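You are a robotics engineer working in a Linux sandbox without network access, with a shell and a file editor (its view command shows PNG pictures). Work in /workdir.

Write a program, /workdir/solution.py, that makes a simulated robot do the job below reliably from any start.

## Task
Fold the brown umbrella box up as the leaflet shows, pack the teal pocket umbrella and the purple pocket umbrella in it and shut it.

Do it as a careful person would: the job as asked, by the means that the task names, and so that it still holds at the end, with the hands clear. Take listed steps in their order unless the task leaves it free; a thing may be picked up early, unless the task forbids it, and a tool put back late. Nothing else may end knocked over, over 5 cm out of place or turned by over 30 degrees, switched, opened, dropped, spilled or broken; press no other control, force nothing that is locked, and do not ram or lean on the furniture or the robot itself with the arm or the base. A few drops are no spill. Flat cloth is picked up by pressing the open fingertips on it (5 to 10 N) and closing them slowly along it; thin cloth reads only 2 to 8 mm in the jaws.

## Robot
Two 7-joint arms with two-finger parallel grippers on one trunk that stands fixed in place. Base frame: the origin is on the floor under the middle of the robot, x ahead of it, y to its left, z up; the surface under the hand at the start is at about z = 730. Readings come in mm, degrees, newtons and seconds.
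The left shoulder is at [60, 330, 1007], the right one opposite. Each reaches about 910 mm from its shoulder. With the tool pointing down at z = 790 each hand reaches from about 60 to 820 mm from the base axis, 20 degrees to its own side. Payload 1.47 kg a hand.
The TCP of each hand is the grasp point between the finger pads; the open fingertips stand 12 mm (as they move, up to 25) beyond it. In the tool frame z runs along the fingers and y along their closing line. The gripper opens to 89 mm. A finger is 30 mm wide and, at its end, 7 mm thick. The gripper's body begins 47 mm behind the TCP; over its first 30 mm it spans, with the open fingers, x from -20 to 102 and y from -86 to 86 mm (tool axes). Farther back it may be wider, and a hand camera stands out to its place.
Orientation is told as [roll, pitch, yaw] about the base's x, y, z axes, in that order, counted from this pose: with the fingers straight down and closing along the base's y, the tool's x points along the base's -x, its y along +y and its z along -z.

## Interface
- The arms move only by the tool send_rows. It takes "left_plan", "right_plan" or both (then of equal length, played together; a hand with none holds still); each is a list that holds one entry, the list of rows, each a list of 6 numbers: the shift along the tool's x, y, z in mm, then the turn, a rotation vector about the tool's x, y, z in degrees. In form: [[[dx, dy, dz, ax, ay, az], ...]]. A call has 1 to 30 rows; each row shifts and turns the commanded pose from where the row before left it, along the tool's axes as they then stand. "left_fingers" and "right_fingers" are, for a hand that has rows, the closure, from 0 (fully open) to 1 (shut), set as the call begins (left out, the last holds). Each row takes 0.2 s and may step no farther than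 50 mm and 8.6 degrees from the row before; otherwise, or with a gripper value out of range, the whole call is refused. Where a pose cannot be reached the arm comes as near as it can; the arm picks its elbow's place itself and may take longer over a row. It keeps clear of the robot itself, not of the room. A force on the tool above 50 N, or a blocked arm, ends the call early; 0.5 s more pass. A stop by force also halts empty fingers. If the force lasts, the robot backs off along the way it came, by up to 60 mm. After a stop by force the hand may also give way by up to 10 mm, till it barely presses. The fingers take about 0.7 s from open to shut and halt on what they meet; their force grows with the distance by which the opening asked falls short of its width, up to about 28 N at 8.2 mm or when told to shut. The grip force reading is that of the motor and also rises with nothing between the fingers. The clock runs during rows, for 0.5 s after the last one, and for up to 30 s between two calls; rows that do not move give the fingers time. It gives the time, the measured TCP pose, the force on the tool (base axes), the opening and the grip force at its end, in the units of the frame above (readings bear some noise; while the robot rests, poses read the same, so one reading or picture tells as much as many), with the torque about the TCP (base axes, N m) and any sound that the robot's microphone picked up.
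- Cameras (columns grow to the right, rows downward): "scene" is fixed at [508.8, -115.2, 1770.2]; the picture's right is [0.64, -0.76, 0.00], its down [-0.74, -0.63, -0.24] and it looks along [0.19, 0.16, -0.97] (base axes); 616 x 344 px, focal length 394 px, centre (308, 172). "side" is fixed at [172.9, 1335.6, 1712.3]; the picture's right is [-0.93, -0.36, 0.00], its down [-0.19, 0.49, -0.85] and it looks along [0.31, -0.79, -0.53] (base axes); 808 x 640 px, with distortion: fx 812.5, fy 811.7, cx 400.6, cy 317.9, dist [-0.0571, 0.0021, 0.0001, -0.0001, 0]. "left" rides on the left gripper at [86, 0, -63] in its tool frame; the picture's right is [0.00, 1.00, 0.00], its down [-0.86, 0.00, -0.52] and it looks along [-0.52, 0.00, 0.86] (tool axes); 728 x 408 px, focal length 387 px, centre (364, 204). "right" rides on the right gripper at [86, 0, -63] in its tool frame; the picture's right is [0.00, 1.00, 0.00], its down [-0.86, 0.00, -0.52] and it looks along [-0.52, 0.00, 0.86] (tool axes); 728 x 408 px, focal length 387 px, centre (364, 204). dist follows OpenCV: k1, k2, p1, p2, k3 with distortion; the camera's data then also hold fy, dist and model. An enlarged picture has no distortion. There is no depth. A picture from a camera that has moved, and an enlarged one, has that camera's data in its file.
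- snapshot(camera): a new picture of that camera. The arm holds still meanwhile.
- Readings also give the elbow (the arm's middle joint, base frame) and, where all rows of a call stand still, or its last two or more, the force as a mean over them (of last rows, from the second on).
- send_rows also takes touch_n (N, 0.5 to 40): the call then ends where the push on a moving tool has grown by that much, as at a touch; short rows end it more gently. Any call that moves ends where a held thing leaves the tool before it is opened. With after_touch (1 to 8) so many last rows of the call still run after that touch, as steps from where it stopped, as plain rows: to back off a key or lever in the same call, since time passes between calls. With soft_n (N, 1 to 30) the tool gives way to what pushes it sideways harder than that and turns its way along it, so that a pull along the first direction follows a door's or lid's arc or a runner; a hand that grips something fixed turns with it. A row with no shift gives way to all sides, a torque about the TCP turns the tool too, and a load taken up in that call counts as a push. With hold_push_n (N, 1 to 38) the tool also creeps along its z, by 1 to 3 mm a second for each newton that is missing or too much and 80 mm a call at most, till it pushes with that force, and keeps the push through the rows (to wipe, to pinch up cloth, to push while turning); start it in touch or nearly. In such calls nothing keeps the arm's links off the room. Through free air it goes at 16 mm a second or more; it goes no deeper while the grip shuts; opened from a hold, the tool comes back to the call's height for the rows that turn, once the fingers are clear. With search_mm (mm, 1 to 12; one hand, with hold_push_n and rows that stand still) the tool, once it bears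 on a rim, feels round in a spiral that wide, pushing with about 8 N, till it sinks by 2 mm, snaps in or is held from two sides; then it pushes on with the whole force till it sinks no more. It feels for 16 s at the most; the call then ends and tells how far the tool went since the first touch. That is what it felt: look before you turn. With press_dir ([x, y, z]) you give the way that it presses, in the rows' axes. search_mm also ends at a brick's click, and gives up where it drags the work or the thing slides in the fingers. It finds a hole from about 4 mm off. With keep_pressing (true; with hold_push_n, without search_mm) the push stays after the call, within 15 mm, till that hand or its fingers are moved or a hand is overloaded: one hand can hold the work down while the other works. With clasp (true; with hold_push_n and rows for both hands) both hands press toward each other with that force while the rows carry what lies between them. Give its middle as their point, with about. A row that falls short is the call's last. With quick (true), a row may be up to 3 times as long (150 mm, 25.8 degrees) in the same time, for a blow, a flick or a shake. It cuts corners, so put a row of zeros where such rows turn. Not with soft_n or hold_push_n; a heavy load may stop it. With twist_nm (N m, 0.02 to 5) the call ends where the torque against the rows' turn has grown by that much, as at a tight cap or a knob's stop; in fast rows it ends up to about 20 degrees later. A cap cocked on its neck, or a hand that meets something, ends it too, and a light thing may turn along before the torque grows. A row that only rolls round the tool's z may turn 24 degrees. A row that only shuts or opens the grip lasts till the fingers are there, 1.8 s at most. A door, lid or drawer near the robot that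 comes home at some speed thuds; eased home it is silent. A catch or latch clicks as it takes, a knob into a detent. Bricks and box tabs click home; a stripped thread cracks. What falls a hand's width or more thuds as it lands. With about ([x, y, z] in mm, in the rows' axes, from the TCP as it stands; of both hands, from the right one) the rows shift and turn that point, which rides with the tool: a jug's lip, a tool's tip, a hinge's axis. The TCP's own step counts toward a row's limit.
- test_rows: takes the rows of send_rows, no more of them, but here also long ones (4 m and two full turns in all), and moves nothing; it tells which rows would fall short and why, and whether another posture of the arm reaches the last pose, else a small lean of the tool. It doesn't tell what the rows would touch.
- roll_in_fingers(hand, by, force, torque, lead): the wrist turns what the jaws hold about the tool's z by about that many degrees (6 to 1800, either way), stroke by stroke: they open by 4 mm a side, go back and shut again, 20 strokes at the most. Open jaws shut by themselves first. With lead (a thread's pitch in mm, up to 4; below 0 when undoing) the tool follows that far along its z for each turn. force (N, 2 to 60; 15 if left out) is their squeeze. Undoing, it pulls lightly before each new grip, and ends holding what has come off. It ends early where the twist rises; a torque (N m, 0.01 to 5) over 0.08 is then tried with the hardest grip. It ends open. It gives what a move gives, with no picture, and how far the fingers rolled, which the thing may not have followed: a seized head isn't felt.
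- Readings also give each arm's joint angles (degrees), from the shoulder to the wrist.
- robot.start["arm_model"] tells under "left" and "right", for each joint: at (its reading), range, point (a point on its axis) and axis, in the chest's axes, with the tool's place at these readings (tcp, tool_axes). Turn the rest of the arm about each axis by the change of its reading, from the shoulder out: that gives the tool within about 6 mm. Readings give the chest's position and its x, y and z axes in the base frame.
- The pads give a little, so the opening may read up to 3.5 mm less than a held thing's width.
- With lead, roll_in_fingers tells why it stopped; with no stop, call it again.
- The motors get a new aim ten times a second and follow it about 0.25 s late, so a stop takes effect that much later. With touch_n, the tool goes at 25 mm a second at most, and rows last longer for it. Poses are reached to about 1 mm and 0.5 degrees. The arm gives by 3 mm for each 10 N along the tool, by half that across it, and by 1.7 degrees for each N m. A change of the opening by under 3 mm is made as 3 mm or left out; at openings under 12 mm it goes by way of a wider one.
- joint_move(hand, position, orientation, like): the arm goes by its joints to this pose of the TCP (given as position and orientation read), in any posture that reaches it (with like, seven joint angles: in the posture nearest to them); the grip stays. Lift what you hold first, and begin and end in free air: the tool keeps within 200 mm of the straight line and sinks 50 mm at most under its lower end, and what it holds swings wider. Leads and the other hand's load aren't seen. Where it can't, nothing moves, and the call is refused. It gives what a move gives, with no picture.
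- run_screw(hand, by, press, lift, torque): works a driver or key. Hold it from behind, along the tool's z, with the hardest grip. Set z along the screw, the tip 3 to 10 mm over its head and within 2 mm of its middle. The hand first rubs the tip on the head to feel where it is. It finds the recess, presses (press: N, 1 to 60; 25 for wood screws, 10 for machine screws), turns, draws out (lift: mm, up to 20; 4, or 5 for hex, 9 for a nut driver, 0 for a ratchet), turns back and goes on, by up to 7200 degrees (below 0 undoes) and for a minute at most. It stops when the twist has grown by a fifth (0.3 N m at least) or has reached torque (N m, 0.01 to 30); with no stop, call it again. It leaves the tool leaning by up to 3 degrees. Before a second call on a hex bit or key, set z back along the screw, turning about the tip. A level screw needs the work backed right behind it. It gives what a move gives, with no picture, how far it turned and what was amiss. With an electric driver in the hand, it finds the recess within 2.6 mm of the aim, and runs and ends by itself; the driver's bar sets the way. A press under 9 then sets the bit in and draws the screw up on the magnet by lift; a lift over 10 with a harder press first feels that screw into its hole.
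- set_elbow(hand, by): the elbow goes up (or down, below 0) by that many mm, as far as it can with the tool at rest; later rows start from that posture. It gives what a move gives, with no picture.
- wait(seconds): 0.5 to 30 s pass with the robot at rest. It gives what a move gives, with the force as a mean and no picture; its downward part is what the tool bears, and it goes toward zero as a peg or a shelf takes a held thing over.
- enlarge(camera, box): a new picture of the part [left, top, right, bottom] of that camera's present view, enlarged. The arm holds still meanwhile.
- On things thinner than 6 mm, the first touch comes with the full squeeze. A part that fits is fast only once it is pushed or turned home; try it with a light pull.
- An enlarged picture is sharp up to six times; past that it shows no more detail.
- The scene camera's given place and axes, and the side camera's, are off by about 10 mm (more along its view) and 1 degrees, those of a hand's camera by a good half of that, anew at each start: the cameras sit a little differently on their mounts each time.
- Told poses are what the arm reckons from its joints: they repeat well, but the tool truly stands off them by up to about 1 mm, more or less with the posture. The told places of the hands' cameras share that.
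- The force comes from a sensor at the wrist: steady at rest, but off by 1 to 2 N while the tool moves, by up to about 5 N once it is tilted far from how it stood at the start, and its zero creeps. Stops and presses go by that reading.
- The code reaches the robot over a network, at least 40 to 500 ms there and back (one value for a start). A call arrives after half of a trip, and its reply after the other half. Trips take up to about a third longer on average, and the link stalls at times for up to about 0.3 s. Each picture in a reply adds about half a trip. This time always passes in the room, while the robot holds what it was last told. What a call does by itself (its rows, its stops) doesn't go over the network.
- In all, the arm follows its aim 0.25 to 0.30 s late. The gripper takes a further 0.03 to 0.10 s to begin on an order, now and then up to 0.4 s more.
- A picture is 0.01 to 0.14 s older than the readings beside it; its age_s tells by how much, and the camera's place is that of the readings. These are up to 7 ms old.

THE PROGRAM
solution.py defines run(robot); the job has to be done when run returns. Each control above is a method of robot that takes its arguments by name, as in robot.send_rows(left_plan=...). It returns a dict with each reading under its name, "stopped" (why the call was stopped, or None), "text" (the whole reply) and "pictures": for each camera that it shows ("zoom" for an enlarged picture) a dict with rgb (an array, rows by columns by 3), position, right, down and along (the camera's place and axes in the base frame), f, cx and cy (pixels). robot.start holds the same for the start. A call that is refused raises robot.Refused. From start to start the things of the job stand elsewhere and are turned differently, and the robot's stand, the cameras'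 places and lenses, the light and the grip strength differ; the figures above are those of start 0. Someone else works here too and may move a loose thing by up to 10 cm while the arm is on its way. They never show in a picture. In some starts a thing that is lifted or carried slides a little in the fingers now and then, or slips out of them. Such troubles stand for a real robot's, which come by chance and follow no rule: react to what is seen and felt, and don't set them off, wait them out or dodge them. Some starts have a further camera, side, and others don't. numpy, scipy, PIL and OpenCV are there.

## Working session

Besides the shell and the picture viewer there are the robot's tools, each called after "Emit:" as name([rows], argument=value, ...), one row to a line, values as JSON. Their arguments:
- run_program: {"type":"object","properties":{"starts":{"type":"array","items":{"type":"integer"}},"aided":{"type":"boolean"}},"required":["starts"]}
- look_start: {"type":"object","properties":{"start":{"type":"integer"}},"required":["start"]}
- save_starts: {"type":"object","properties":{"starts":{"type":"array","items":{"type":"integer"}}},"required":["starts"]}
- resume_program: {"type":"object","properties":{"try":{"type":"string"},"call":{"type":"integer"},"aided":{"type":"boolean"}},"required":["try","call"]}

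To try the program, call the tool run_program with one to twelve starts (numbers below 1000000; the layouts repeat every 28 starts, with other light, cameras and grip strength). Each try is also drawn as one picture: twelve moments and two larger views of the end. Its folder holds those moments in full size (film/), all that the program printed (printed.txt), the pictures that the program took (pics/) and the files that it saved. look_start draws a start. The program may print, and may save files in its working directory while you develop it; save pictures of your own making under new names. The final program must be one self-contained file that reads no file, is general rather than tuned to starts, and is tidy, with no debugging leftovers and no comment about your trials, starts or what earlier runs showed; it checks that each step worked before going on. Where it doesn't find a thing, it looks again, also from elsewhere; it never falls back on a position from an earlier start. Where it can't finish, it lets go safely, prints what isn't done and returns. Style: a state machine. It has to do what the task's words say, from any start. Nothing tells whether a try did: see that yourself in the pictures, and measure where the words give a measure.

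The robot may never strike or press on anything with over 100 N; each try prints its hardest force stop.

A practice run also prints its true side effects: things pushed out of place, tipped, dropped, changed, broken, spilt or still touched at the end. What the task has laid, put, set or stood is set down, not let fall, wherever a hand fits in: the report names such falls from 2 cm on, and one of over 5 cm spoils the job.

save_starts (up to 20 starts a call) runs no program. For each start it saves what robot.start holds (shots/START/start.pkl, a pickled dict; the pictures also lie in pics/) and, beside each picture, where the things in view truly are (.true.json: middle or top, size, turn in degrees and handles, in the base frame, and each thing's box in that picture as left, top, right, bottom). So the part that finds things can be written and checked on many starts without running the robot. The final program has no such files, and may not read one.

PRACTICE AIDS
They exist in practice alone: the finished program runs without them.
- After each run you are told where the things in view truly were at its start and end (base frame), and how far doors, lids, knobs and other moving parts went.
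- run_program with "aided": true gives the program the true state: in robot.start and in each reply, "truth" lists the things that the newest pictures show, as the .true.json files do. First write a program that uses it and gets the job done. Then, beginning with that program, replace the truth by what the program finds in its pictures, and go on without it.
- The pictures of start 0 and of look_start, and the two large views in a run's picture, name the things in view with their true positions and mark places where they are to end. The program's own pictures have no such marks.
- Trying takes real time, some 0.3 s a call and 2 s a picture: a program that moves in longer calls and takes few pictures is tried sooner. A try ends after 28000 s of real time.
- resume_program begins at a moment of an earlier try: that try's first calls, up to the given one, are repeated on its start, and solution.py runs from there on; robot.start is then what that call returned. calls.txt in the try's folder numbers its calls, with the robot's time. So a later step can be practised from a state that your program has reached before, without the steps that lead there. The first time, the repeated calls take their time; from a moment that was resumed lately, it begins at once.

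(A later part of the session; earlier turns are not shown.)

```bash
cd /workdir && sed -n 1,420p solution.py
```

```text
"""Fold the umbrella box, pack both umbrellas and shut it.

Box frame: origin under the middle of the base, u toward the lid, v to its left, z up.
Lengths are in mm, angles in degrees, forces in N.
"""
import re
from collections import Counter
from contextlib import suppress
from itertools import combinations

import cv2
import numpy as np
from numpy.lib.stride_tricks import sliding_window_view
from scipy.ndimage import map_coordinates
from scipy.spatial.transform import Rotation

HANDS = ('left', 'right')
SIGN = {'left': 1, 'right': -1}
OTHER = {'left': 'right', 'right': 'left'}
UP = np.array([0.0, 0.0, 1.0])


class Trouble(Exception):
    """A step did not work out."""


def turned(vector):
    return Rotation.from_rotvec(vector, degrees=True).as_matrix()


def about_z(angle):
    return turned([0, 0, angle])


def heading(angle):
    return np.array([np.cos(np.radians(angle)), np.sin(np.radians(angle))])


def wrapped(angle, period=360):
    return (angle + period / 2) % period - period / 2


# ---------------------------------------------------------------- shapes

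CARD = 2.6
MID = CARD / 2
SIDE_V, EAR_U, WALL_U, WING_V, FLAP_U = 101.5, 63.2, 66.6, 97.0, 232.6


def mirrored(half):
    return half + [(u, -v) for u, v in reversed(half)]


def blank():
    """The panels, parents first: (parent, point on the crease, way to the free edge, outline)."""
    panels = {
        'base': (None, None, None, mirrored([(-WALL_U, SIDE_V), (WALL_U, SIDE_V)])),
        'front wall': ('base', (-WALL_U, 0), (-1, 0), mirrored([(-109.5, 102.8), (-WALL_U, 102.8)])),
        'wall top': ('front wall', (-109.5, 0), (-1, 0), mirrored([(-116.5, 99), (-109.5, 99)])),
        'inner wall': ('wall top', (-116.5, 0), (-1, 0), mirrored([(-156, 95.7), (-116.5, 98.7)])),
        'back wall': ('base', (WALL_U, 0), (1, 0), mirrored([(WALL_U, 102), (109.7, 102)])),
        'lid': ('back wall', (109.7, 0), (1, 0), mirrored([(109.7, WING_V), (FLAP_U, WING_V)])),
        'flap': ('lid', (FLAP_U, 0), (1, 0), mirrored([(FLAP_U, 92), (267, 80.5)])),
    }
    for hand, s in SIGN.items():
        def flipped(outline):
            return [(u, s * v) for u, v in outline]
        side = hand + ' side'
        panels[side] = ('base', (0, s * SIDE_V), (0, s), flipped(
            [(-63.8, SIDE_V), (-63.8, 144.5), (63.8, 144.5), (63.8, SIDE_V)]))
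        panels[hand + ' front ear'] = (side, (-EAR_U, 0), (-1, 0), flipped(
            [(-EAR_U, 104.5), (-117.7, 104.5), (-117.7, 132.5), (-99, 142), (-EAR_U, 142)]))
        panels[hand + ' back ear'] = (side, (EAR_U, 0), (1, 0), flipped(
            [(EAR_U, 104.5), (113, 104.5), (113, 132.5), (94, 142), (EAR_U, 142)]))
        panels[hand + ' wing'] = ('lid', (0, s * WING_V), (0, s), flipped(
            [(116, WING_V), (117, 104), (122, 111), (130, 118), (140, 124.5), (154, 131.3), (212.5, 131.3),
             (225.5, WING_V)]))
        panels[hand + ' tab'] = ('inner wall', None, None, flipped(
            [(-156, 39), (-159, 41), (-159, 71.5), (-156, 73.5)]))
    return panels


PANELS = blank()
SPLITS = np.cumsum([2 * len(panel[3]) for panel in PANELS.values()])[:-1]


def panel_frames(folds):
    """Where each panel lies in the box frame, as (rotation, shift) of its flat outline."""
    frames = {None: (np.eye(3), np.zeros(3))}
    for name, (parent, point, way, _) in PANELS.items():
        axes, shift = frames[parent]
        if folds.get(name):
            pivot = np.array([*point, MID])
            bend = turned(np.array([way[1], -way[0], 0]) * folds[name])
            axes, shift = axes @ bend, shift + axes @ (pivot - bend @ pivot)
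        frames[name] = axes, shift
    return frames


def box_solids(folds):
    frames = panel_frames(folds)
    return [np.array([(u, v, z) for z in (0, CARD) for u, v in panel[3]]) @ frames[name][0].T + frames[name][1]
            for name, panel in PANELS.items()]


def box_points(folds):
    """Points spread evenly over the card."""
    frames, points = panel_frames(folds), []
    for name, panel in PANELS.items():
        corners = np.float32(panel[3])
        grid = np.mgrid[-155:270:10, -145:150:10].reshape(2, -1).T
        flat = [(u, v, MID) for u, v in grid.tolist() if cv2.pointPolygonTest(corners, (u, v), False) > 0]
        points.append(np.reshape(flat, (-1, 3)) @ frames[name][0].T + frames[name][1])
    return np.vstack(points)


def placed(points, place):
    """Points of a thing's own frame in the base frame; place is (x, y, z, yaw)."""
    return np.asarray(points, float) @ about_z(place[3]).T + place[:3]


def within(points, place):
    """Points of the base frame in a thing's own frame."""
    return (np.asarray(points, float) - place[:3]) @ about_z(place[3])


def patch(u_range, v_range):
    return np.array([(u, v, 0) for u in u_range for v in v_range], float)


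def clearance(zones, umbrella):
    """The least distance between an umbrella and convex zones on the table; below 0 where they overlap."""
    rim = placed(patch(np.linspace(-85, 85, 18), (-23, 0, 23)), umbrella)[:, :2].tolist()
    hulls = [cv2.convexHull(np.float32(zone[:, :2])) for zone in zones]
    return -max(cv2.pointPolygonTest(hull, point, True) for hull in hulls for point in rim)


# ---------------------------------------------------------------- seeing

# Colours as (log red/green, log green/blue); the things' are counted from the table's.
TABLE_COLOUR = np.array([-0.10, 0.12])
COLOURS = {'card': (0.27, 0.18), 'teal': (-0.48, -0.12), 'purple': (0.38, -0.56)}
SLEEVE_LEVEL = {'teal': 0.27, 'purple': 0.5}


def table_colour(colours):
    """The table's colour under a camera's cast: a common one, near the usual, with the card's beside it."""
    cell, reach = 0.03, 20
    counts = np.histogram2d(*(colours - TABLE_COLOUR).T, (np.arange(-reach, reach + 2) - 0.5) * cell)[0]
    counts = cv2.GaussianBlur(counts / max(len(colours), 1), (0, 0), 1)
    casts = np.stack(np.mgrid[-reach:reach + 1, -reach:reach + 1], -1) * cell
    usual = np.exp(-(casts @ heading(40) / 0.15) ** 2 - (casts @ heading(130) / 0.08) ** 2)
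    card = np.roll(counts, -np.round(np.divide(COLOURS['card'], cell)).astype(int), (0, 1))
    table = TABLE_COLOUR + casts.reshape(-1, 2)[(counts * (card + 0.002) * usual).argmax()]
    near = colours[np.linalg.norm(colours - table, axis=1) < 0.06]
    return np.median(near, axis=0) if len(near) else table


class View:
    """A picture, its camera and how much each pixel looks like the table or a thing."""

    def __init__(self, picture, mount):
        self.f = picture['f']
        self.centre = np.array([picture['cx'], picture['cy']]) - 0.5
        self.position = np.array(picture['position'], float)
        self.axes = Rotation.from_matrix(np.array([picture[k] for k in ('right', 'down', 'along')]).T).as_matrix()
        self.mount = mount
        smooth = cv2.GaussianBlur(picture['rgb'].astype(np.float32), (0, 0), 0.9) + 4
        self.grey = smooth.mean(axis=2)
        self.size = np.array(self.grey.shape[::-1])
        colour = np.log(smooth[..., :2] / smooth[..., 1:])
        self.colour = (colour - table_colour(colour[self.grey > 60][::3])).astype(np.float32)
        warmth, tinge = self.likeness('card'), self.unlikeness('card')
        table = (np.abs(warmth) < 0.5) & (np.abs(tinge + 0.3 * warmth) < 0.22)
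        bright = np.percentile(self.grey[table], 80) if table.any() else 150
        self.table = table & (self.grey > 0.33 * bright)
        self.card = self.mask('card') & (self.grey > 0.27 * bright)
        self.evidence = np.where(self.card, 1, np.where(self.table, -1, -0.15)).astype(np.float32)

    def likeness(self, thing):
        """0 on the table, about 1 on the thing; a warm lamp shifts both toward the card's."""
        colour = np.array(COLOURS[thing], np.float32)
        return self.colour @ colour / (colour @ colour)

    def unlikeness(self, thing):
        colour = np.array(COLOURS[thing], np.float32)
        return self.colour @ (colour[1], -colour[0]) / (colour @ colour)

    def mask(self, thing):
        along = self.likeness(thing)
        return (along > 0.6) & (along < 2.6) & (np.abs(self.unlikeness(thing)) < 0.4 * along) & (self.grey > 22)

    def camera(self, mount=None):
        """The true place and axes. A mount is the camera's shift and turn on the hand, then the arm's on the table."""
        mount = self.mount if mount is None else mount
        position = self.position + self.axes @ mount[:3] + (*mount[6:8], 0)
        return position, turned([*mount[8:], 0]) @ self.axes @ turned(mount[3:6])

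    def pixels(self, points, mount=None):
        position, axes = self.camera(mount)
        local = (points - position) @ axes
        depth = np.where(local[..., 2:] > 10, local[..., 2:], np.nan)
        return self.centre + self.f * local[..., :2] / depth

    def on_plane(self, pixels, z):
        position, axes = self.camera()
        rays = np.c_[(pixels - self.centre) / self.f, np.ones(len(pixels))] @ axes.T
        return position + rays * (z - position[2]) / rays[:, 2:]

    def inside(self, pixels, margin=0):
        return ((pixels >= margin) & (pixels <= self.size - 1 - margin)).all(axis=-1)

    def sample(self, image, pixels):
        pixels = np.nan_to_num(pixels, nan=-9.0)
        return map_coordinates(image.astype(np.float32), [pixels[..., 1], pixels[..., 0]], order=1, cval=0)

    def drawn(self, solids):
        """The pixels that convex solids, given by their corners' pixels, cover."""
        image = np.zeros(self.grey.shape, np.uint8)
        for corners in solids:
            if np.isfinite(corners).all():
                cv2.fillConvexPoly(image, cv2.convexHull(np.round(corners * 8).astype(np.int32)), 1, shift=3)
        return image


def outline(view, solids):
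    """Points on the silhouette, each a share of the way between two corners, with the outward normal."""
    first, second, share, normals, offset = [], [], [], [], 0
    for corners in solids:
        if np.isfinite(corners).all():
            hull = cv2.convexHull(corners.astype(np.float32), returnPoints=False)[:, 0]
            for i, j in zip(hull, np.roll(hull, -1)):
                step = corners[j] - corners[i]
                count = int(min(np.linalg.norm(step), 3000) / 6)
                if count:
                    first += [offset + i] * count
                    second += [offset + j] * count
                    share += list((np.arange(count) + 0.5) / count)
                    normals += [np.array([step[1], -step[0]]) / np.linalg.norm(step)] * count
        offset += len(corners)
    first, second = np.array(first, int), np.array(second, int)
    share, normals = np.array(share).reshape(-1, 1), np.array(normals).reshape(-1, 2)
    corners = np.vstack(solids)
    points = corners[first] * (1 - share) + corners[second] * share
    covered = view.drawn(solids)
    keep = view.inside(points, 6)
    for distance in (2.5, 6):
        keep &= view.sample(covered, points + distance * normals) < 0.1
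    return first[keep], second[keep], share[keep], normals[keep], points[keep]


def nearest_edges(view, points, normals, reach):
    """How far along each normal the card gives way to the table (nan where it doesn't),
    and whether the picture there tells either way."""
    steps = np.arange(-reach - 4, reach + 5)
    lines = points[:, None] + steps[None, :, None] * normals[:, None]
    level = view.sample(view.likeness('card'), lines)
    body, table = view.sample(view.card, lines) > 0.5, view.sample(view.table, lines) > 0.5
    inner = np.maximum(level[:, 1:-7], level[:, 2:-6])
    middle = level[:, 8:] + 0.5
    before, after = level[:, 4:-4] - middle, level[:, 5:-3] - middle
    edge = (before > 0) & (after <= 0) & (inner > middle + 0.1) & (body[:, 1:-7] | body[:, 2:-6]) & table[:, 8:]
    offsets = np.where(edge, steps[4:-4] + before / np.maximum(before - after, 1e-6), np.inf)
    offsets = offsets[np.arange(len(points)), np.abs(offsets).argmin(axis=1)]
    telling = table[:, reach] | (body[:, reach + 8] & body[:, reach]) | (np.abs(offsets) < 3)
    return np.where(np.isfinite(offsets), offsets, np.nan), telling


def fit(views, project, start, spread, reaches=(24, 16, 10, 6, 4)):
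    """Move a model's parameters till its silhouette lies on the card's.

    project(parameters, view) gives the pixels of the solids' corners. Returns the parameters, their
    uncertainty, and for each view the share of its outline that agrees.
    """
    start, spread = np.array(start, float), np.array(spread, float)
    x = start.copy()
    for reach in reaches:
        slopes, misses, agreement = [], [], []
        for view in views:
            solids = project(x, view)
            first, second, share, normals, points = outline(view, solids)
            offsets, telling = nearest_edges(view, points, normals, reach)
            agreement.append((np.abs(offsets) < 2.5).sum() / max(telling.sum(), 20))
            shifts = [np.vstack(project(x + change, view)) - np.vstack(solids) for change in np.eye(len(x)) * 0.01]
            moves = np.array([shift[first] * (1 - share) + shift[second] * share for shift in shifts])
            slope = (moves * normals).sum(axis=2).T / 0.01
            found = np.isfinite(offsets) & np.isfinite(slope).all(axis=1)
            slopes.append(slope[found])
            misses.append(offsets[found])
        slope, miss = np.vstack(slopes), np.concatenate(misses)
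        step = np.zeros(len(x))
        for width in (reach, reach / 2, reach / 4, reach / 5):
            weight = 0.2 / (1 + ((miss - slope @ step) / width) ** 2) ** 2
            information = slope.T @ (slope * weight[:, None]) + np.diag(spread ** -2)
            step = np.linalg.solve(information, slope.T @ (miss * weight) + (start - x) / spread ** 2)
        x += step
    return x, np.sqrt(np.diag(np.linalg.inv(information))), np.array(agreement)


def search_box(views, folds, around, span, turn):
    """The place near a given one where most of the model lies on card and least of it on the table."""
    cell, storey, size = 5, 15, 62
    steps = span // cell
    axis = np.arange(-steps - size, steps + size + 1) * cell
    points = box_points(folds)
    layers = np.round(np.maximum(points[:, 2], 0) / storey).astype(int)
    grid = np.stack(np.meshgrid(axis, axis, np.arange(layers.max() + 1) * storey, indexing='ij'), -1) + around[:3]
    evidence = sum(view.sample(view.evidence, view.pixels(grid)) for view in views)
    windows = sliding_window_view(evidence, (2 * steps + 1,) * 2, axis=(0, 1))
    found = []
    for yaw in around[3] + np.arange(-turn, turn + 1, 3):
        i, j, _ = np.round(points @ about_z(yaw).T / cell).astype(int).T + size
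        score = windows[i, j, layers].sum(axis=0)
        shift = (np.array(np.unravel_index(score.argmax(), score.shape)) - steps) * cell
        found.append((score.max(), *(around[:2] + shift), around[2], yaw))
    return np.array(max(found)[1:])


def fit_box(views, place, folds, loose):
    """The box's place and folds, and whether the pictures bear them out."""
    def project(x, view):
        solids = box_solids({**folds, **dict(zip(loose, x[3:]))})
        return [view.pixels(placed(solid, [x[0], x[1], place[2], x[2]])) for solid in solids]

    start = [*place[[0, 1, 3]], *(folds[name] for name in loose)]
    x, doubt, agreement = fit(views, project, start, [15, 15, 5] + [8] * len(loose))
    sure = agreement.min() > 0.7 and (doubt[:3] < (1.5, 1.5, 0.8)).all()
    return np.array([x[0], x[1], place[2], x[2]]), {**folds, **dict(zip(loose, x[3:]))}, sure


def better_folds(views, place, folds, rivals):
    """The rival set of folds whose silhouette fits clearly better than the given one, if there is one."""
    def score(change):
        solids = placed(np.vstack(box_solids({**folds, **change})), place)
        return sum((view.drawn(np.split(view.pixels(solids), SPLITS)) * view.evidence).sum() for view in views)

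    best = max(rivals, key=score, default={})
    return best if score(best) > score({}) + 500 else None


def calibrate(views, place):
    """The flat blank's place and how each hand's camera truly sits, from views by hand."""
    solids = box_solids({})
    offset = {id(view): 4 + 10 * k for k, hand in enumerate(HANDS) for view in views[hand]}

    def project(x, view):
        mount = x[offset[id(view)]:][:10]
        return [view.pixels(placed(solid, x[:4]), mount) for solid in solids]

    spread = [20, 20, 1, 5] + [5, 5, 9, 0.7, 0.7, 0.7, 0.7, 0.7, 0.2, 0.2] * 2
    x, _, agreement = fit(views['left'] + views['right'], project, [*place, *np.zeros(20)], spread,
                          (36, 30, 24, 18, 12, 12, 8, 8, 6, 4, 4))
    return x[:4], {'left': x[4:14], 'right': x[14:]}, agreement.min() > 0.6 and agreement.mean() > 0.85


def find_table_edge(views, z):
    """The table's near edge as (x where y = 0, direction of its inward normal), or None."""
    rims = []
    for view in views:
        table = cv2.morphologyEx(view.table.astype(np.uint8), cv2.MORPH_OPEN, np.ones((9, 9), np.uint8))
        for contour in cv2.findContours(table, cv2.RETR_EXTERNAL, cv2.CHAIN_APPROX_NONE)[0]:
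            pixels = contour[:, 0].astype(float)
            if cv2.contourArea(contour) > 4000:
                rims.append(view.on_plane(pixels[view.inside(pixels, 3)], z)[:, :2])
    rim = np.vstack(rims + [np.zeros((0, 2))])
    rim = rim[(np.abs(rim[:, 1]) < 500) & (rim[:, 0] > 100) & (rim[:, 0] < 700)]
    found = [(0, 0, 0)]
    for angle in np.arange(-20, 20.1, 0.5):
        counts, borders = np.histogram(rim @ heading(angle), np.arange(100, 600, 2))
        counts = np.convolve(counts, [1, 1, 1], 'same') - 0.5 * np.cumsum(np.r_[np.zeros(5), counts[:-5]])
        found.append((counts.max(), (borders[counts.argmax()] + 1) / heading(angle)[0], angle))
    count, x, angle = max(found)
    return np.array([x, angle]) if count > 150 else None


def match_umbrella(view, colour, place):
    """Shift an umbrella's place along its length to where sleeve, band and handle fit best: (score, place)."""
    along = np.arange(-140, 140.1, 0.5)
    parts = [along < end for end in (-100, -88, -76, -18, -2, 55.5, 58, 78, 90, 100)]
    sleeve = np.select(parts, [0, -1, 0, 1, -1, 1, -1, -1, 0, 0])[80:-80]
    handle = np.select(parts, [0, -1, 0, 0, 0, 0, 0, 1, 0, -1])[80:-80]
    line = view.pixels(placed([(s, 0, 27.5) for s in along], place))
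    coloured = np.clip(4 * (view.sample(view.likeness(colour), line) - SLEEVE_LEVEL[colour]), -1, 1)
    bare = 1 - 2 * view.sample(view.table | (view.likeness('card') > 0.55), line)
    seen = view.inside(line)
    score = (np.correlate(coloured * seen, sleeve, 'valid') + np.correlate(bare * seen, handle, 'valid')) / 400
    return score.max(), place + np.r_[heading(place[3]) * (score.argmax() - 80) * 0.5, 0, 0]


def find_umbrella(view, colour, floor):
    """An umbrella lying at the height floor, as (x, y, floor, direction of its handle), or None.

    The two parts of its sleeve, either side of the band, give its middle line.
    """
    mask = cv2.morphologyEx(view.mask(colour).astype(np.uint8), cv2.MORPH_OPEN, np.ones((5, 5), np.uint8))
    _, labels, stats, _ = cv2.connectedComponentsWithStats(mask)
    pieces = []
    for label in 1 + np.argsort(-stats[1:, cv2.CC_STAT_AREA])[:4]:
        if stats[label, cv2.CC_STAT_AREA] > 60:
            pixels = cv2.convexHull(np.argwhere(labels == label)[:, ::-1].astype(np.float32))[:, 0]
            pieces.append(np.float32(view.on_plane(pixels, floor + 14)[:, :2]))
    found = [(0, None)]
    for pair in combinations(pieces, 2):
        centre, sizes, angle = cv2.minAreaRect(np.vstack(pair))
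        angle += 90 * (sizes[1] > sizes[0])
        stagger = np.subtract(*(cv2.minAreaRect(piece)[0] for piece in pair)) @ heading(angle + 90)
        if 36 < min(sizes) < 58 and 100 < max(sizes) < 175 and abs(stagger) < 12:
            found += [match_umbrella(view, colour, np.array([*centre, floor, yaw])) for yaw in (angle, angle + 180)]
    score, place = max(found, key=lambda entry: entry[0])
    return place if score > 0.6 else None


# ---------------------------------------------------------------- moving

# A pose is [x, y, z, tilt about x, tilt about y, yaw] of the TCP. The yaw isn't wrapped: the left wrist
# winds from 0 up to about 300, the right one down to about -300.
DOWN = np.diag([-1.0, 1.0, -1.0])
OPEN, TIP = 88.8, 24.0
```

```bash
cd /workdir && sed -n 420,900p solution.py
```

```text
def tool_axes(pose):
    return turned([pose[3], pose[4], 0]) @ about_z(pose[5]) @ DOWN


def tip_length(gap):
    """How far the fingertips stand beyond the TCP at an opening."""
    return np.sqrt(55.0 ** 2 - (gap / 2 - 8.94) ** 2) - 30.04


def upright(position, yaw):
    return np.array([*position, 0, 0, yaw], float)


def shifted(pose, shift):
    return pose + np.r_[shift, 0, 0, 0]


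def mid_winding(hand, position):
    """The yaw, in the hand's own sense, at which the wrist's last joint is in the middle of its range."""
    return 180 + np.degrees(np.arctan2(SIGN[hand] * position[1] - 330, position[0] - 60))


def spare_reach(hand, pose):
    """Below 0 where an upright pose near the table is too far or too wound up."""
    stretch = np.hypot(pose[0] - 60, SIGN[hand] * pose[1] - 330)
    return min(700 - stretch, 3 * (mid_winding(hand, pose) + 172 - SIGN[hand] * pose[5]))


class Arms:
    """Both hands: where they are told to be, and what they last read."""

    def __init__(self, robot):
        self.robot, self.reading = robot, robot.start
        self.aim = {hand: self.pose(hand) for hand in HANDS}
        self.heard = ''

    def pose(self, hand):
        turn = Rotation.from_euler('xyz', self.reading[hand + '_orientation'], degrees=True).as_matrix()
        tilt = np.cross(UP, turn[:, 2])
        tilt *= np.degrees(1 / np.sinc(np.arccos(min(turn[2, 2], 1)) / np.pi))
        flat = turned(-tilt) @ turn
        position = self.reading[hand + '_position']
        wound = SIGN[hand] * (mid_winding(hand, position) + self.reading[hand + '_joint angles'][6])
        return np.array([*position, *tilt[:2], wound + wrapped(np.degrees(np.arctan2(flat[1, 0], flat[0, 0])) - wound)])

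    def place_of(self, hand, point=(0, 0, TIP)):
        pose = self.pose(hand)
        return pose[:3] + tool_axes(pose) @ point

    def force(self, hand):
        return np.array(self.reading.get(hand + '_mean force', self.reading[hand + '_ft_force']))

    def gap(self, hand):
        return self.reading[hand + '_finger_gap']

    def adopt(self, *hands):
        """Take the measured poses as the aims, after calls that change these by themselves."""
        for hand in hands:
            self.aim[hand] = self.pose(hand)

    def note(self, reading):
        self.reading = reading
        self.heard += reading.get('heard', '')

    def wait(self, seconds):
        self.note(self.robot.wait(seconds=seconds))

    def square_up(self):
        """Put each elbow over the line from shoulder to hand, where shoulder and wrist have the most room to turn."""
        for hand in HANDS:
            position, joints = self.reading[hand + '_position'], self.reading[hand + '_joint angles']
            like = [180 - mid_winding(hand, position), 0, 0, 120, 0, 70, joints[6]]
            if abs(joints[2]) > 25:
                with suppress(self.robot.Refused):
                    self.note(self.robot.joint_move(hand=hand, position=position, like=like,
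                                                    orientation=self.reading[hand + '_orientation']))
                    self.adopt(hand)

    def raise_elbows(self):
        for hand in HANDS:
            _, slant, swing = np.abs(self.reading[hand + '_joint angles'][:3])
            if slant > 10 and swing > 40:
                self.note(self.robot.set_elbow(hand=hand, by=150))

    def steps(self, paths, step, turn):
        """The aims of all rows, the hands' waypoints being reached together."""
        aims = {hand: [self.aim[hand]] for hand in paths}
        for k in range(max(map(len, paths.values()))):
            legs = {hand: path[min(k, len(path) - 1)] - aims[hand][-1] for hand, path in paths.items()}
            count = max(max(np.linalg.norm(leg[:3]) / step, np.linalg.norm(leg[3:]) / turn, 1) for leg in legs.values())
            shares = np.linspace(0, 1, int(np.ceil(count)) + 1)[1:]
            for hand, leg in legs.items():
                aims[hand] += list(aims[hand][-1] + np.outer(shares, leg))
        return {hand: rest[1:] for hand, rest in aims.items()}

    @staticmethod
    def rows(aims):
        rows = []
        for start, end in zip(aims, aims[1:]):
            back = tool_axes(start).T
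            turn = Rotation.from_matrix(back @ tool_axes(end)).as_rotvec(degrees=True)
            rows.append(np.r_[back @ (end[:3] - start[:3]), turn].tolist())
        return rows

    def move_both(self, paths, gaps=None, step=45, turn=7.5, **options):
        """Go through waypoints, given by hand. Returns whether a touch ended the move."""
        aims = self.steps({hand: np.reshape(path, (-1, 6)) for hand, path in paths.items()}, step, turn)
        options.update({hand + '_fingers': float(np.clip(1 - gap / OPEN, 0, 1)) for hand, gap in (gaps or {}).items()})
        while any(aims.values()):
            parts = {hand: [self.aim[hand]] + rest[:30] for hand, rest in aims.items()}
            plans = {hand + '_plan': [self.rows(part)] for hand, part in parts.items()}
            self.note(self.robot.send_rows(**plans, **options))
            stopped, done = self.reading['stopped'] or '', 30
            self.aim.update({hand: part[-1] for hand, part in parts.items()})
            if stopped:
                self.adopt(*HANDS)
                row = re.search(r'row (\d+)', stopped)
                done = int(row.group(1)) if row else 1
            if "on the row's line" in stopped:
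                for hand, part in parts.items():
                    leg = part[done] - part[done - 1]
                    share = (self.aim[hand] - part[done - 1])[:3] @ leg[:3] / max(leg[:3] @ leg[:3], 1e-6)
                    self.aim[hand] = part[done - 1] + np.r_[leg[:3] * share, 0, 0, 0]
                return True
            if stopped and 'held thing left' not in stopped:
                raise Trouble(stopped)
            if any('out of reach' in key for key in self.reading):
                self.adopt(*HANDS)
                raise Trouble('a pose is out of reach')
            if stopped:
                rest = {hand: rest[done - 1:] for hand, rest in aims.items()}
                aims = self.steps(rest, step, turn)
            else:
                aims = {hand: rest[30:] for hand, rest in aims.items()}
        return False

    def move(self, hand, path, gap=None, **options):
        return self.move_both({hand: path}, None if gap is None else {hand: gap}, **options)

    def grip(self, hand, gap, rows=3):
        self.move(hand, [self.aim[hand]] * rows, gap)
        return self.gap(hand)

    def press(self, hand, path, force):
        """Bear straight down through a path, and keep doing so."""
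        down = (tool_axes(self.aim[hand]).T @ -UP).tolist()
        self.move(hand, path, hold_push_n=force, press_dir=down, keep_pressing=True)

    def lift(self, hand, height):
        self.move(hand, [shifted(self.aim[hand], UP * height)] * 2)


# ---------------------------------------------------------------- the job

UMBRELLAS = ('teal', 'purple')
WORK_AREA = np.array([550.0, 0.0, 730.0, 0.0])  # the middle of the first search: both hands reach the table here
CLEAR = 75  # a fingertip at this height passes over the walls
CORNER = (-15, 0, TIP)  # the fingertips' corner away from the camera, in the tool's frame
ROLLED = {'front wall': 52, 'wall top': 58, 'inner wall': 35}
LOCKED = {'front wall': 90, 'wall top': 90, 'inner wall': 90, 'left side': 90, 'right side': 90,
          'left front ear': 90, 'right front ear': 90}


def is_locked(folds):
    return folds['front wall'] > 85


def loose(folds):
    return [name for name, angle in folds.items() if angle and not (is_locked(folds) and name in LOCKED)]


class Workplace:
    """What is known of the table, the box and the umbrellas, and the looks that keep it so."""

    def __init__(self, robot):
        self.robot, self.arms = robot, Arms(robot)
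        self.mounts = {camera: np.zeros(10) for camera in (*HANDS, 'scene')}
        self.box = WORK_AREA
        self.folds, self.rivals = dict.fromkeys(PANELS, 0.0), []
        self.edge = None
        self.umbrellas, self.packed = {}, set()
        self.load = None

    @property
    def lid_side(self):
        """1 or -1 once the box is turned with its lid to the left or right, else 0."""
        turn = self.box[3] - self.edge[1]
        return int(np.sign(turn)) if is_locked(self.folds) and abs(turn) > 50 else 0

    def expect(self, folds):
        """Note what a step should bring about, and what the next look may find instead."""
        self.rivals = [{name: self.folds[name] + share * (angle - self.folds[name]) for name, angle in folds.items()}
                       for share in np.linspace(0, 1, 6)]
        self.rivals += [{name: angle} for name in folds for angle in range(0, 91, 15)]
        self.folds = {**self.folds, **folds}

    def at(self, u, v, z, yaw, lean=(0, 0), point=(0, 0, TIP)):
        """The pose that puts a point of the tool at a place in the box frame, the hand leaning toward (u, v)."""
        tilt = about_z(self.box[3]) @ (-lean[1], lean[0], 0)
        pose = np.r_[placed((u, v, z), self.box), tilt[:2], self.box[3] + yaw]
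        return shifted(pose, -tool_axes(pose) @ point)

    def where(self, hand, point=(0, 0, TIP)):
        return within(self.arms.place_of(hand, point), self.box)

    def easy_yaw(self, hand, u, v):
        """Camera outward, or as near to it as the wrist winds."""
        s = SIGN[hand]
        wanted = 270 * s - 90 * self.lid_side
        limit = mid_winding(hand, placed((u, v, 0), self.box)) + 164
        return s * min(s * wanted, limit - s * self.box[3])

    def lookout(self, hand, higher=0):
        """Where a hand waits, with its camera on the box."""
        s = SIGN[hand]
        if not self.lid_side:
            u, v, z = 30, 135 * s, 165
        elif s == self.lid_side:
            u, v, z = 215, 0, 195
        else:
            u, v, z = -100, 0, 165
        return self.at(u, v, z + higher, self.easy_yaw(hand, u, v))

    def park(self, higher=0):
        self.arms.move_both({hand: [self.lookout(hand, higher)] * 2 for hand in HANDS}, dict.fromkeys(HANDS, OPEN))
        self.arms.raise_elbows()

    def view(self, camera):
        return View(self.robot.snapshot(camera=camera)['pictures'][camera], self.mounts[camera])

    def refit(self, views, place):
        """Fit the box from a rough place on, and keep the result if the pictures bear it out."""
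        folds = self.folds
        for _ in range(4):
            place, folds, sure = fit_box(views, place, folds, loose(folds))
            better = better_folds(views, place, folds, self.rivals)
            if not better:
                break
            folds = {**folds, **better}
        if sure:
            self.box, self.folds = place, folds
        return sure

    def find_box(self):
        """Look with both hands clear; search wider and from higher up if the box isn't where it was."""
        for higher in (0, 110, 0, 60, 160, 0):
            before = self.box
            self.park(higher)
            views = [self.view(hand) for hand in HANDS]
            found = self.refit(views, before) or self.refit(views, search_box(views, self.folds, before, 150, 45))
            if found and not higher and np.abs(self.box - before).max() < 25:
                self.rivals = []
                return
            if not found:
                self.rivals += [{name: angle} for name in loose(self.folds) for angle in range(0, 91, 30)]
        raise Trouble('the box was not found')

    def check_box(self, hand):
        """One more look by the free hand, just before it sets to work."""
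        place, _, sure = fit_box([self.view(hand)], self.box, self.folds, loose(self.folds))
        if not sure or np.abs(place - self.box).max() > 10:
            raise Trouble('the box is not where it was')
        self.box = place

    def find_umbrella(self, colour):
        """Look from above where the umbrella was, then where the scene camera has it, then all over the table."""
        spots = [(self.umbrellas[colour], height) for height in (175, 300) if colour in self.umbrellas]
        spots += [(None, 300)] + [(np.array([500, y]), 330) for y in (330, -330, 100, -100)]
        for spot, height in spots:
            if spot is None:
                spot = find_umbrella(self.view('scene'), colour, self.box[2])
            if spot is not None:
                found = self.look_down(colour, spot, height)
                if found is not None and (height > 200 or np.abs(found - spot)[:2].max() > 40):
                    found = self.look_down(colour, found, 175)
                if found is not None:
                    self.umbrellas[colour] = found
                    return found
        raise Trouble(f'the {colour} umbrella was not found')

    def hand_for(self, place):
        middle = placed((60, 0, 0), self.box)[1] if self.lid_side else self.box[1]
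        return 'left' if place[1] > middle else 'right'

    def look_down(self, colour, spot, height):
        hand = self.hand_for(spot)
        pose = upright((min(spot[0] + 0.15 * height + 15, 690), spot[1], self.box[2] + height + 25), 180 * SIGN[hand])
        self.arms.move_both({hand: [pose] * 2, OTHER[hand]: self.aside(OTHER[hand], pose)}, {hand: OPEN})
        return find_umbrella(self.view(hand), colour, self.box[2])

    def aside(self, hand, other_pose):
        """A waiting place well away from the other hand."""
        pose, s = self.lookout(hand), SIGN[hand]
        pose[1] = s * max(s * pose[1], s * other_pose[1] + 260)
        return pose


class Handling(Workplace):
    """The hands' single deeds."""

    def descend(self, hand, pose, touch=4):
        if self.arms.move(hand, pose, step=5, touch_n=touch):
            raise Trouble('a finger met something on its way down')

    def feel_floor(self, hand, pose, point=(0, 0, TIP)):
        """Go down to the table or the card on it; returns the height at which it was met."""
        if not self.arms.move(hand, pose, step=4, touch_n=2.5) or self.where(hand, point)[2] > 8:
            raise Trouble('a finger did not come down where it should')
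        return self.where(hand, point)[2]

    def hold(self, hand, u, v, lean):
        """Press the card to the table with shut fingers, the hand leaning out of the other's way."""
        arms, yaw = self.arms, self.easy_yaw(hand, u, v)
        corner = (15, 0, TIP)
        arms.move(hand, [self.at(u, v, z, yaw, lean) for z in (CLEAR + 25, 45)], 0)
        self.feel_floor(hand, self.at(u, v, -3, yaw, lean), corner)
        arms.press(hand, [arms.aim[hand]] * 4, 14)
        force = arms.force(hand)
        relief = force * (1, 1, 0) * min(17 / max(force[2], 5), 1.5)
        arms.press(hand, [shifted(arms.aim[hand], relief * min(k / 3, 1)) for k in range(1, 7)], 28)

    def hold_side(self, hand):
        """Pinch a side wall upright and press its foot down."""
        arms, s = self.arms, SIGN[hand]
        arms.move(hand, [self.at(25, 103.5 * s, z, 180 * s) for z in (CLEAR + 25, 60)], 34)
        self.descend(hand, self.at(25, 103 * s, 10, 180 * s))
        arms.move(hand, [self.at(25, 101 * s, 10, 180 * s)] * 2, 14)
        self.feel_floor(hand, self.at(25, 101 * s, -3, 180 * s))
        if not 1 < arms.grip(hand, 0) < 6:
            raise Trouble('the side wall is not between the fingers')
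        arms.press(hand, [arms.aim[hand]] * 5, 20)

    def let_go(self, hand):
        """Release a pinched wall, or stop pressing, and rise."""
        arms = self.arms
        arms.adopt(hand)
        if 1 < arms.gap(hand) < 30:
            arms.grip(hand, arms.gap(hand) + 30, 2)
        arms.lift(hand, max(CLEAR + 20 - self.where(hand)[2], 30))
        arms.adopt(hand)

    def slide(self, hand, grip, yaw, goal, pivot, widths):
        """Pinch a standing wall at grip (u, v, z) and slide the box to a goal; the point at u = pivot goes straight."""
        arms = self.arms
        arms.move(hand, [self.at(*grip[:2], z, yaw) for z in (CLEAR + 25, 60)], 40)
        self.descend(hand, self.at(*grip, yaw))
        if not widths[0] < arms.grip(hand, 0, 4) < widths[1]:
            raise Trouble('the wall is not between the fingers')
        path = [upright(placed(grip, place) + UP * TIP, place[3] + yaw) for place in self.way(self.box, goal, pivot)]
        try:
            arms.move(hand, path + path[-1:], step=25)
        finally:
            pose = arms.pose(hand)
            self.box = np.r_[(pose[:3] - about_z(pose[5] - yaw) @ grip)[:2], self.box[2], pose[5] - yaw]
        self.let_go(hand)

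    @staticmethod
    def way(start, goal, pivot):
        ends = [np.r_[placed((pivot, 0, 0), place), place[3]] for place in (start, goal)]
        return [place - np.r_[pivot * heading(place[3]), 0, 0] for place in np.linspace(*ends, 16)]

    def fold_up(self, hand, crease, way, width, yaw, over, gap, radius):
        """Raise a flat panel by its cut edge and crease it well past upright, so that it stays up.

        A fingertip's corner slips off the edge as the panel rises. So one finger starts it, and the hand rolls
        and twists to hand it over to the other finger's side, which by then reaches below the edge.
        """
        arms, corner = self.arms, (-15, 0, tip_length(gap))

        def pose(out, z, roll=0, twist=0):
            return self.at(*np.add(crease, np.multiply(way, out)), z, yaw - twist,
                           roll * heading(yaw - twist + 90), corner)

        def behind(angle, push=2):
            cos, sin = heading(angle)
            return pose(radius * cos + (MID - push) * sin, MID + radius * sin - (MID - push) * cos)

        arms.move(hand, [pose(width + 11, CLEAR), pose(width + 8, 40, 0, 3)], gap)
        floor = self.feel_floor(hand, pose(width + 7, -6, 0, 3), corner)
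        rise = floor + (gap / 2 + 3) / 5.1
        arms.move(hand, [pose(width - 7, floor - 0.6, 0, 3)] * 2, step=6)
        arms.move(hand, [pose(width - 7, rise, -8, 3)] * 2 + [pose(width - 8, rise, -8, -3)] * 2, step=3, turn=3)
        arc = [pose(width * heading(a)[0] + MID * heading(a)[1] - (7 if a < 50 else 4),
                    min(width * heading(a)[1] - 7, radius - 2), 0, -3 * (a < 25)) for a in (20, 30, 45, 60, 75, 90)]
        arms.move(hand, arc, step=5, turn=4)
        arms.move(hand, [behind(a) for a in (*range(100, over, 10), over, over)], step=8)
        push = 2
        for _ in range(4 if np.linalg.norm(arms.force(hand)) > 2 else 0):
            u, v, z = self.where(hand, corner) - (*crease, MID)
            reached = np.degrees(np.arctan2(z, np.dot((u, v), way)) + MID / radius)
            push = np.clip(push + np.radians(over - reached) * radius * 1.2 * (abs(over - reached) > 1), 0, 8)
            arms.move(hand, [behind(over, push)] * 7, step=5)
        back = [behind(a, 0) for a in range(over - 10, 89, -15)]
        arms.move(hand, back + [pose(22, radius + 2), pose(22, CLEAR)], step=20)

    def fold_ear(self, hand, end, over):
        """Sweep an ear (end: -1 front, 1 back) round its upright crease with shut fingers."""
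        arms, s = self.arms, SIGN[hand]
        corners = np.array([(i * u, j * v) for u, v in ((6.1, 15), (13.2, 8)) for i in (1, -1) for j in (1, -1)])

        def pose(angle, away=0, z=22):
            along, normal = heading(angle) * (end, -s), heading(angle)[::-1] * (end, s)
            weights = np.exp(-corners @ normal / 2)
            contact = weights @ corners / weights.sum()
            centre = (EAR_U * end, (SIDE_V + 2) * s) + along * (38 - 0.6 * contact @ along)
            return self.at(*centre + normal * (MID + away - (corners @ normal).min()), z, 270 * s)

        arms.move(hand, [pose(-30, 8, CLEAR), pose(-30, 8, 55)], 0)
        self.descend(hand, pose(-30, 8))
        arms.move(hand, [pose(a) for a in (*range(-15, over, 15), over, over)], step=10)
        arms.wait(4)
        arms.move(hand, [pose(a, 2) for a in range(over - 15, 89, -20)] + [pose(85, 3), pose(85, 3, CLEAR)], step=20)

    def true_up_side(self, hand):
        s = SIGN[hand]
        path = [(122, CLEAR), (120, 28), (100, 28), (100, 28), (100, 28), (115, 28), (115, CLEAR)]
        self.arms.move(hand, [self.at(0, s * v, z, 270 * s, point=CORNER) for v, z in path], 0, step=15)

    def at_front(self, hand, u, z):
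        return self.at(u, 25 * SIGN[hand], z, 270 * SIGN[hand], (0, 10 * SIGN[hand]))

    def raise_front(self, hand, start, radius, lowest):
        """Swing the front panels upright by their outermost edge, from the angle at which that stands.

        The finger reaches well below the edge, so that an edge that lags is only pressed the harder.
        """
        def at_edge(angle, push=3.5):
            depth = np.interp(angle, (30, 75), (24, 16))
            return self.at_front(hand, push - WALL_U - 13.2 - heading(angle) @ (radius, MID),
                                 max(radius * heading(angle)[1] - depth, lowest))

        self.arms.move(hand, [self.at_front(hand, -182, CLEAR + 15), self.at_front(hand, -178, 35)], 0)
        self.descend(hand, at_edge(start, -7))
        self.arms.move(hand, [at_edge(a) for a in (start, *np.linspace(start, 90, 16))], step=4)

    def roll_front(self, hand, start):
        """Raise the front panels by the edge that overhangs the table, and roll them in over the ears."""
        arms, holder = self.arms, OTHER[hand]
        box, held = self.box, arms.place_of(holder)
        self.raise_front(hand, start, 89.4, -24)
        for path in (((-55, 73), (-40, 72), (-33, 61), (-31, 49), (-30, 39), (-33, 30)),
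                     ((-34, 24), (-38, 18), (-42, 13), (-45, 10))):
            self.box = box + np.r_[(arms.place_of(holder) - held)[:2], 0, 0]
            arms.move(hand, [self.at_front(hand, *p) for p in path for _ in range(3)], step=6)
        arms.wait(5)
        arms.move(hand, [self.at_front(hand, *p) for p in ((-35, 12), (-25, 30), (-25, CLEAR + 5))], step=10)

    def prop_front(self, hand, start):
        """Crease a front wall anew that has sunk back too far under its rolled top."""
        self.raise_front(hand, start, 44.3, 2)
        self.arms.move(hand, [self.at_front(hand, -74, 30)] * 2)
        self.arms.wait(5)
        self.arms.move(hand, [self.at_front(hand, *p) for p in ((-130, 30), (-130, CLEAR + 15))], step=15)

    def lock_front(self, hand):
        """Gather the rolled walls between the jaws, squeeze them home and press the tabs into their slots.

        The tabs scrape over the base and the pads' friction holds them down on it. So the hand leans in
        before it squeezes and straightens as it does, which lifts the inner wall.
        """
        arms, s = self.arms, SIGN[hand]

        def pose(inner, z, gap, lean=0):
            return self.at(inner - gap / 2, 28 * s, z, 270 * s, (lean, 0), (0, 0, tip_length(gap)))

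        arms.move(hand, [pose(-70, CLEAR + 5, 50)] * 2, 50)
        arms.move(hand, [pose(*p, 50) for p in ((-67, 60), (-50, 54), (-42, 44), (-41, 35), (-41, 35))], step=4)
        for inner, z, gap in ((-41, 33, 40), (-40, 30, 31)):
            arms.move(hand, [pose(inner, z, gap)] * 2, gap)
        arms.move(hand, [pose(-39, 22, 31), pose(-41, 15, 31, 4)], step=3, turn=2)
        for _ in range(3):
            arms.move(hand, [pose(-43, 8.5, 31, 9)] * 3, 31, step=3, turn=2)
            arms.move(hand, [pose(-49, 9, 22, 9)] * 2, 0)
            squeeze = [pose(-57, 9.5, 14), pose(-60, 9.5, 10, -2)] + [pose(-60, 9.5, 10)] * 5
            arms.move(hand, squeeze, step=2, turn=1.5)
            if arms.gap(hand) < 14:
                break
        arms.move(hand, [pose(-43, 10, 40)] * 3, 40)
        arms.move(hand, [pose(-43, 60, 40), self.at(-62, 40 * s, 62, 270 * s)], step=25)
        arms.grip(hand, 0, 4)
```

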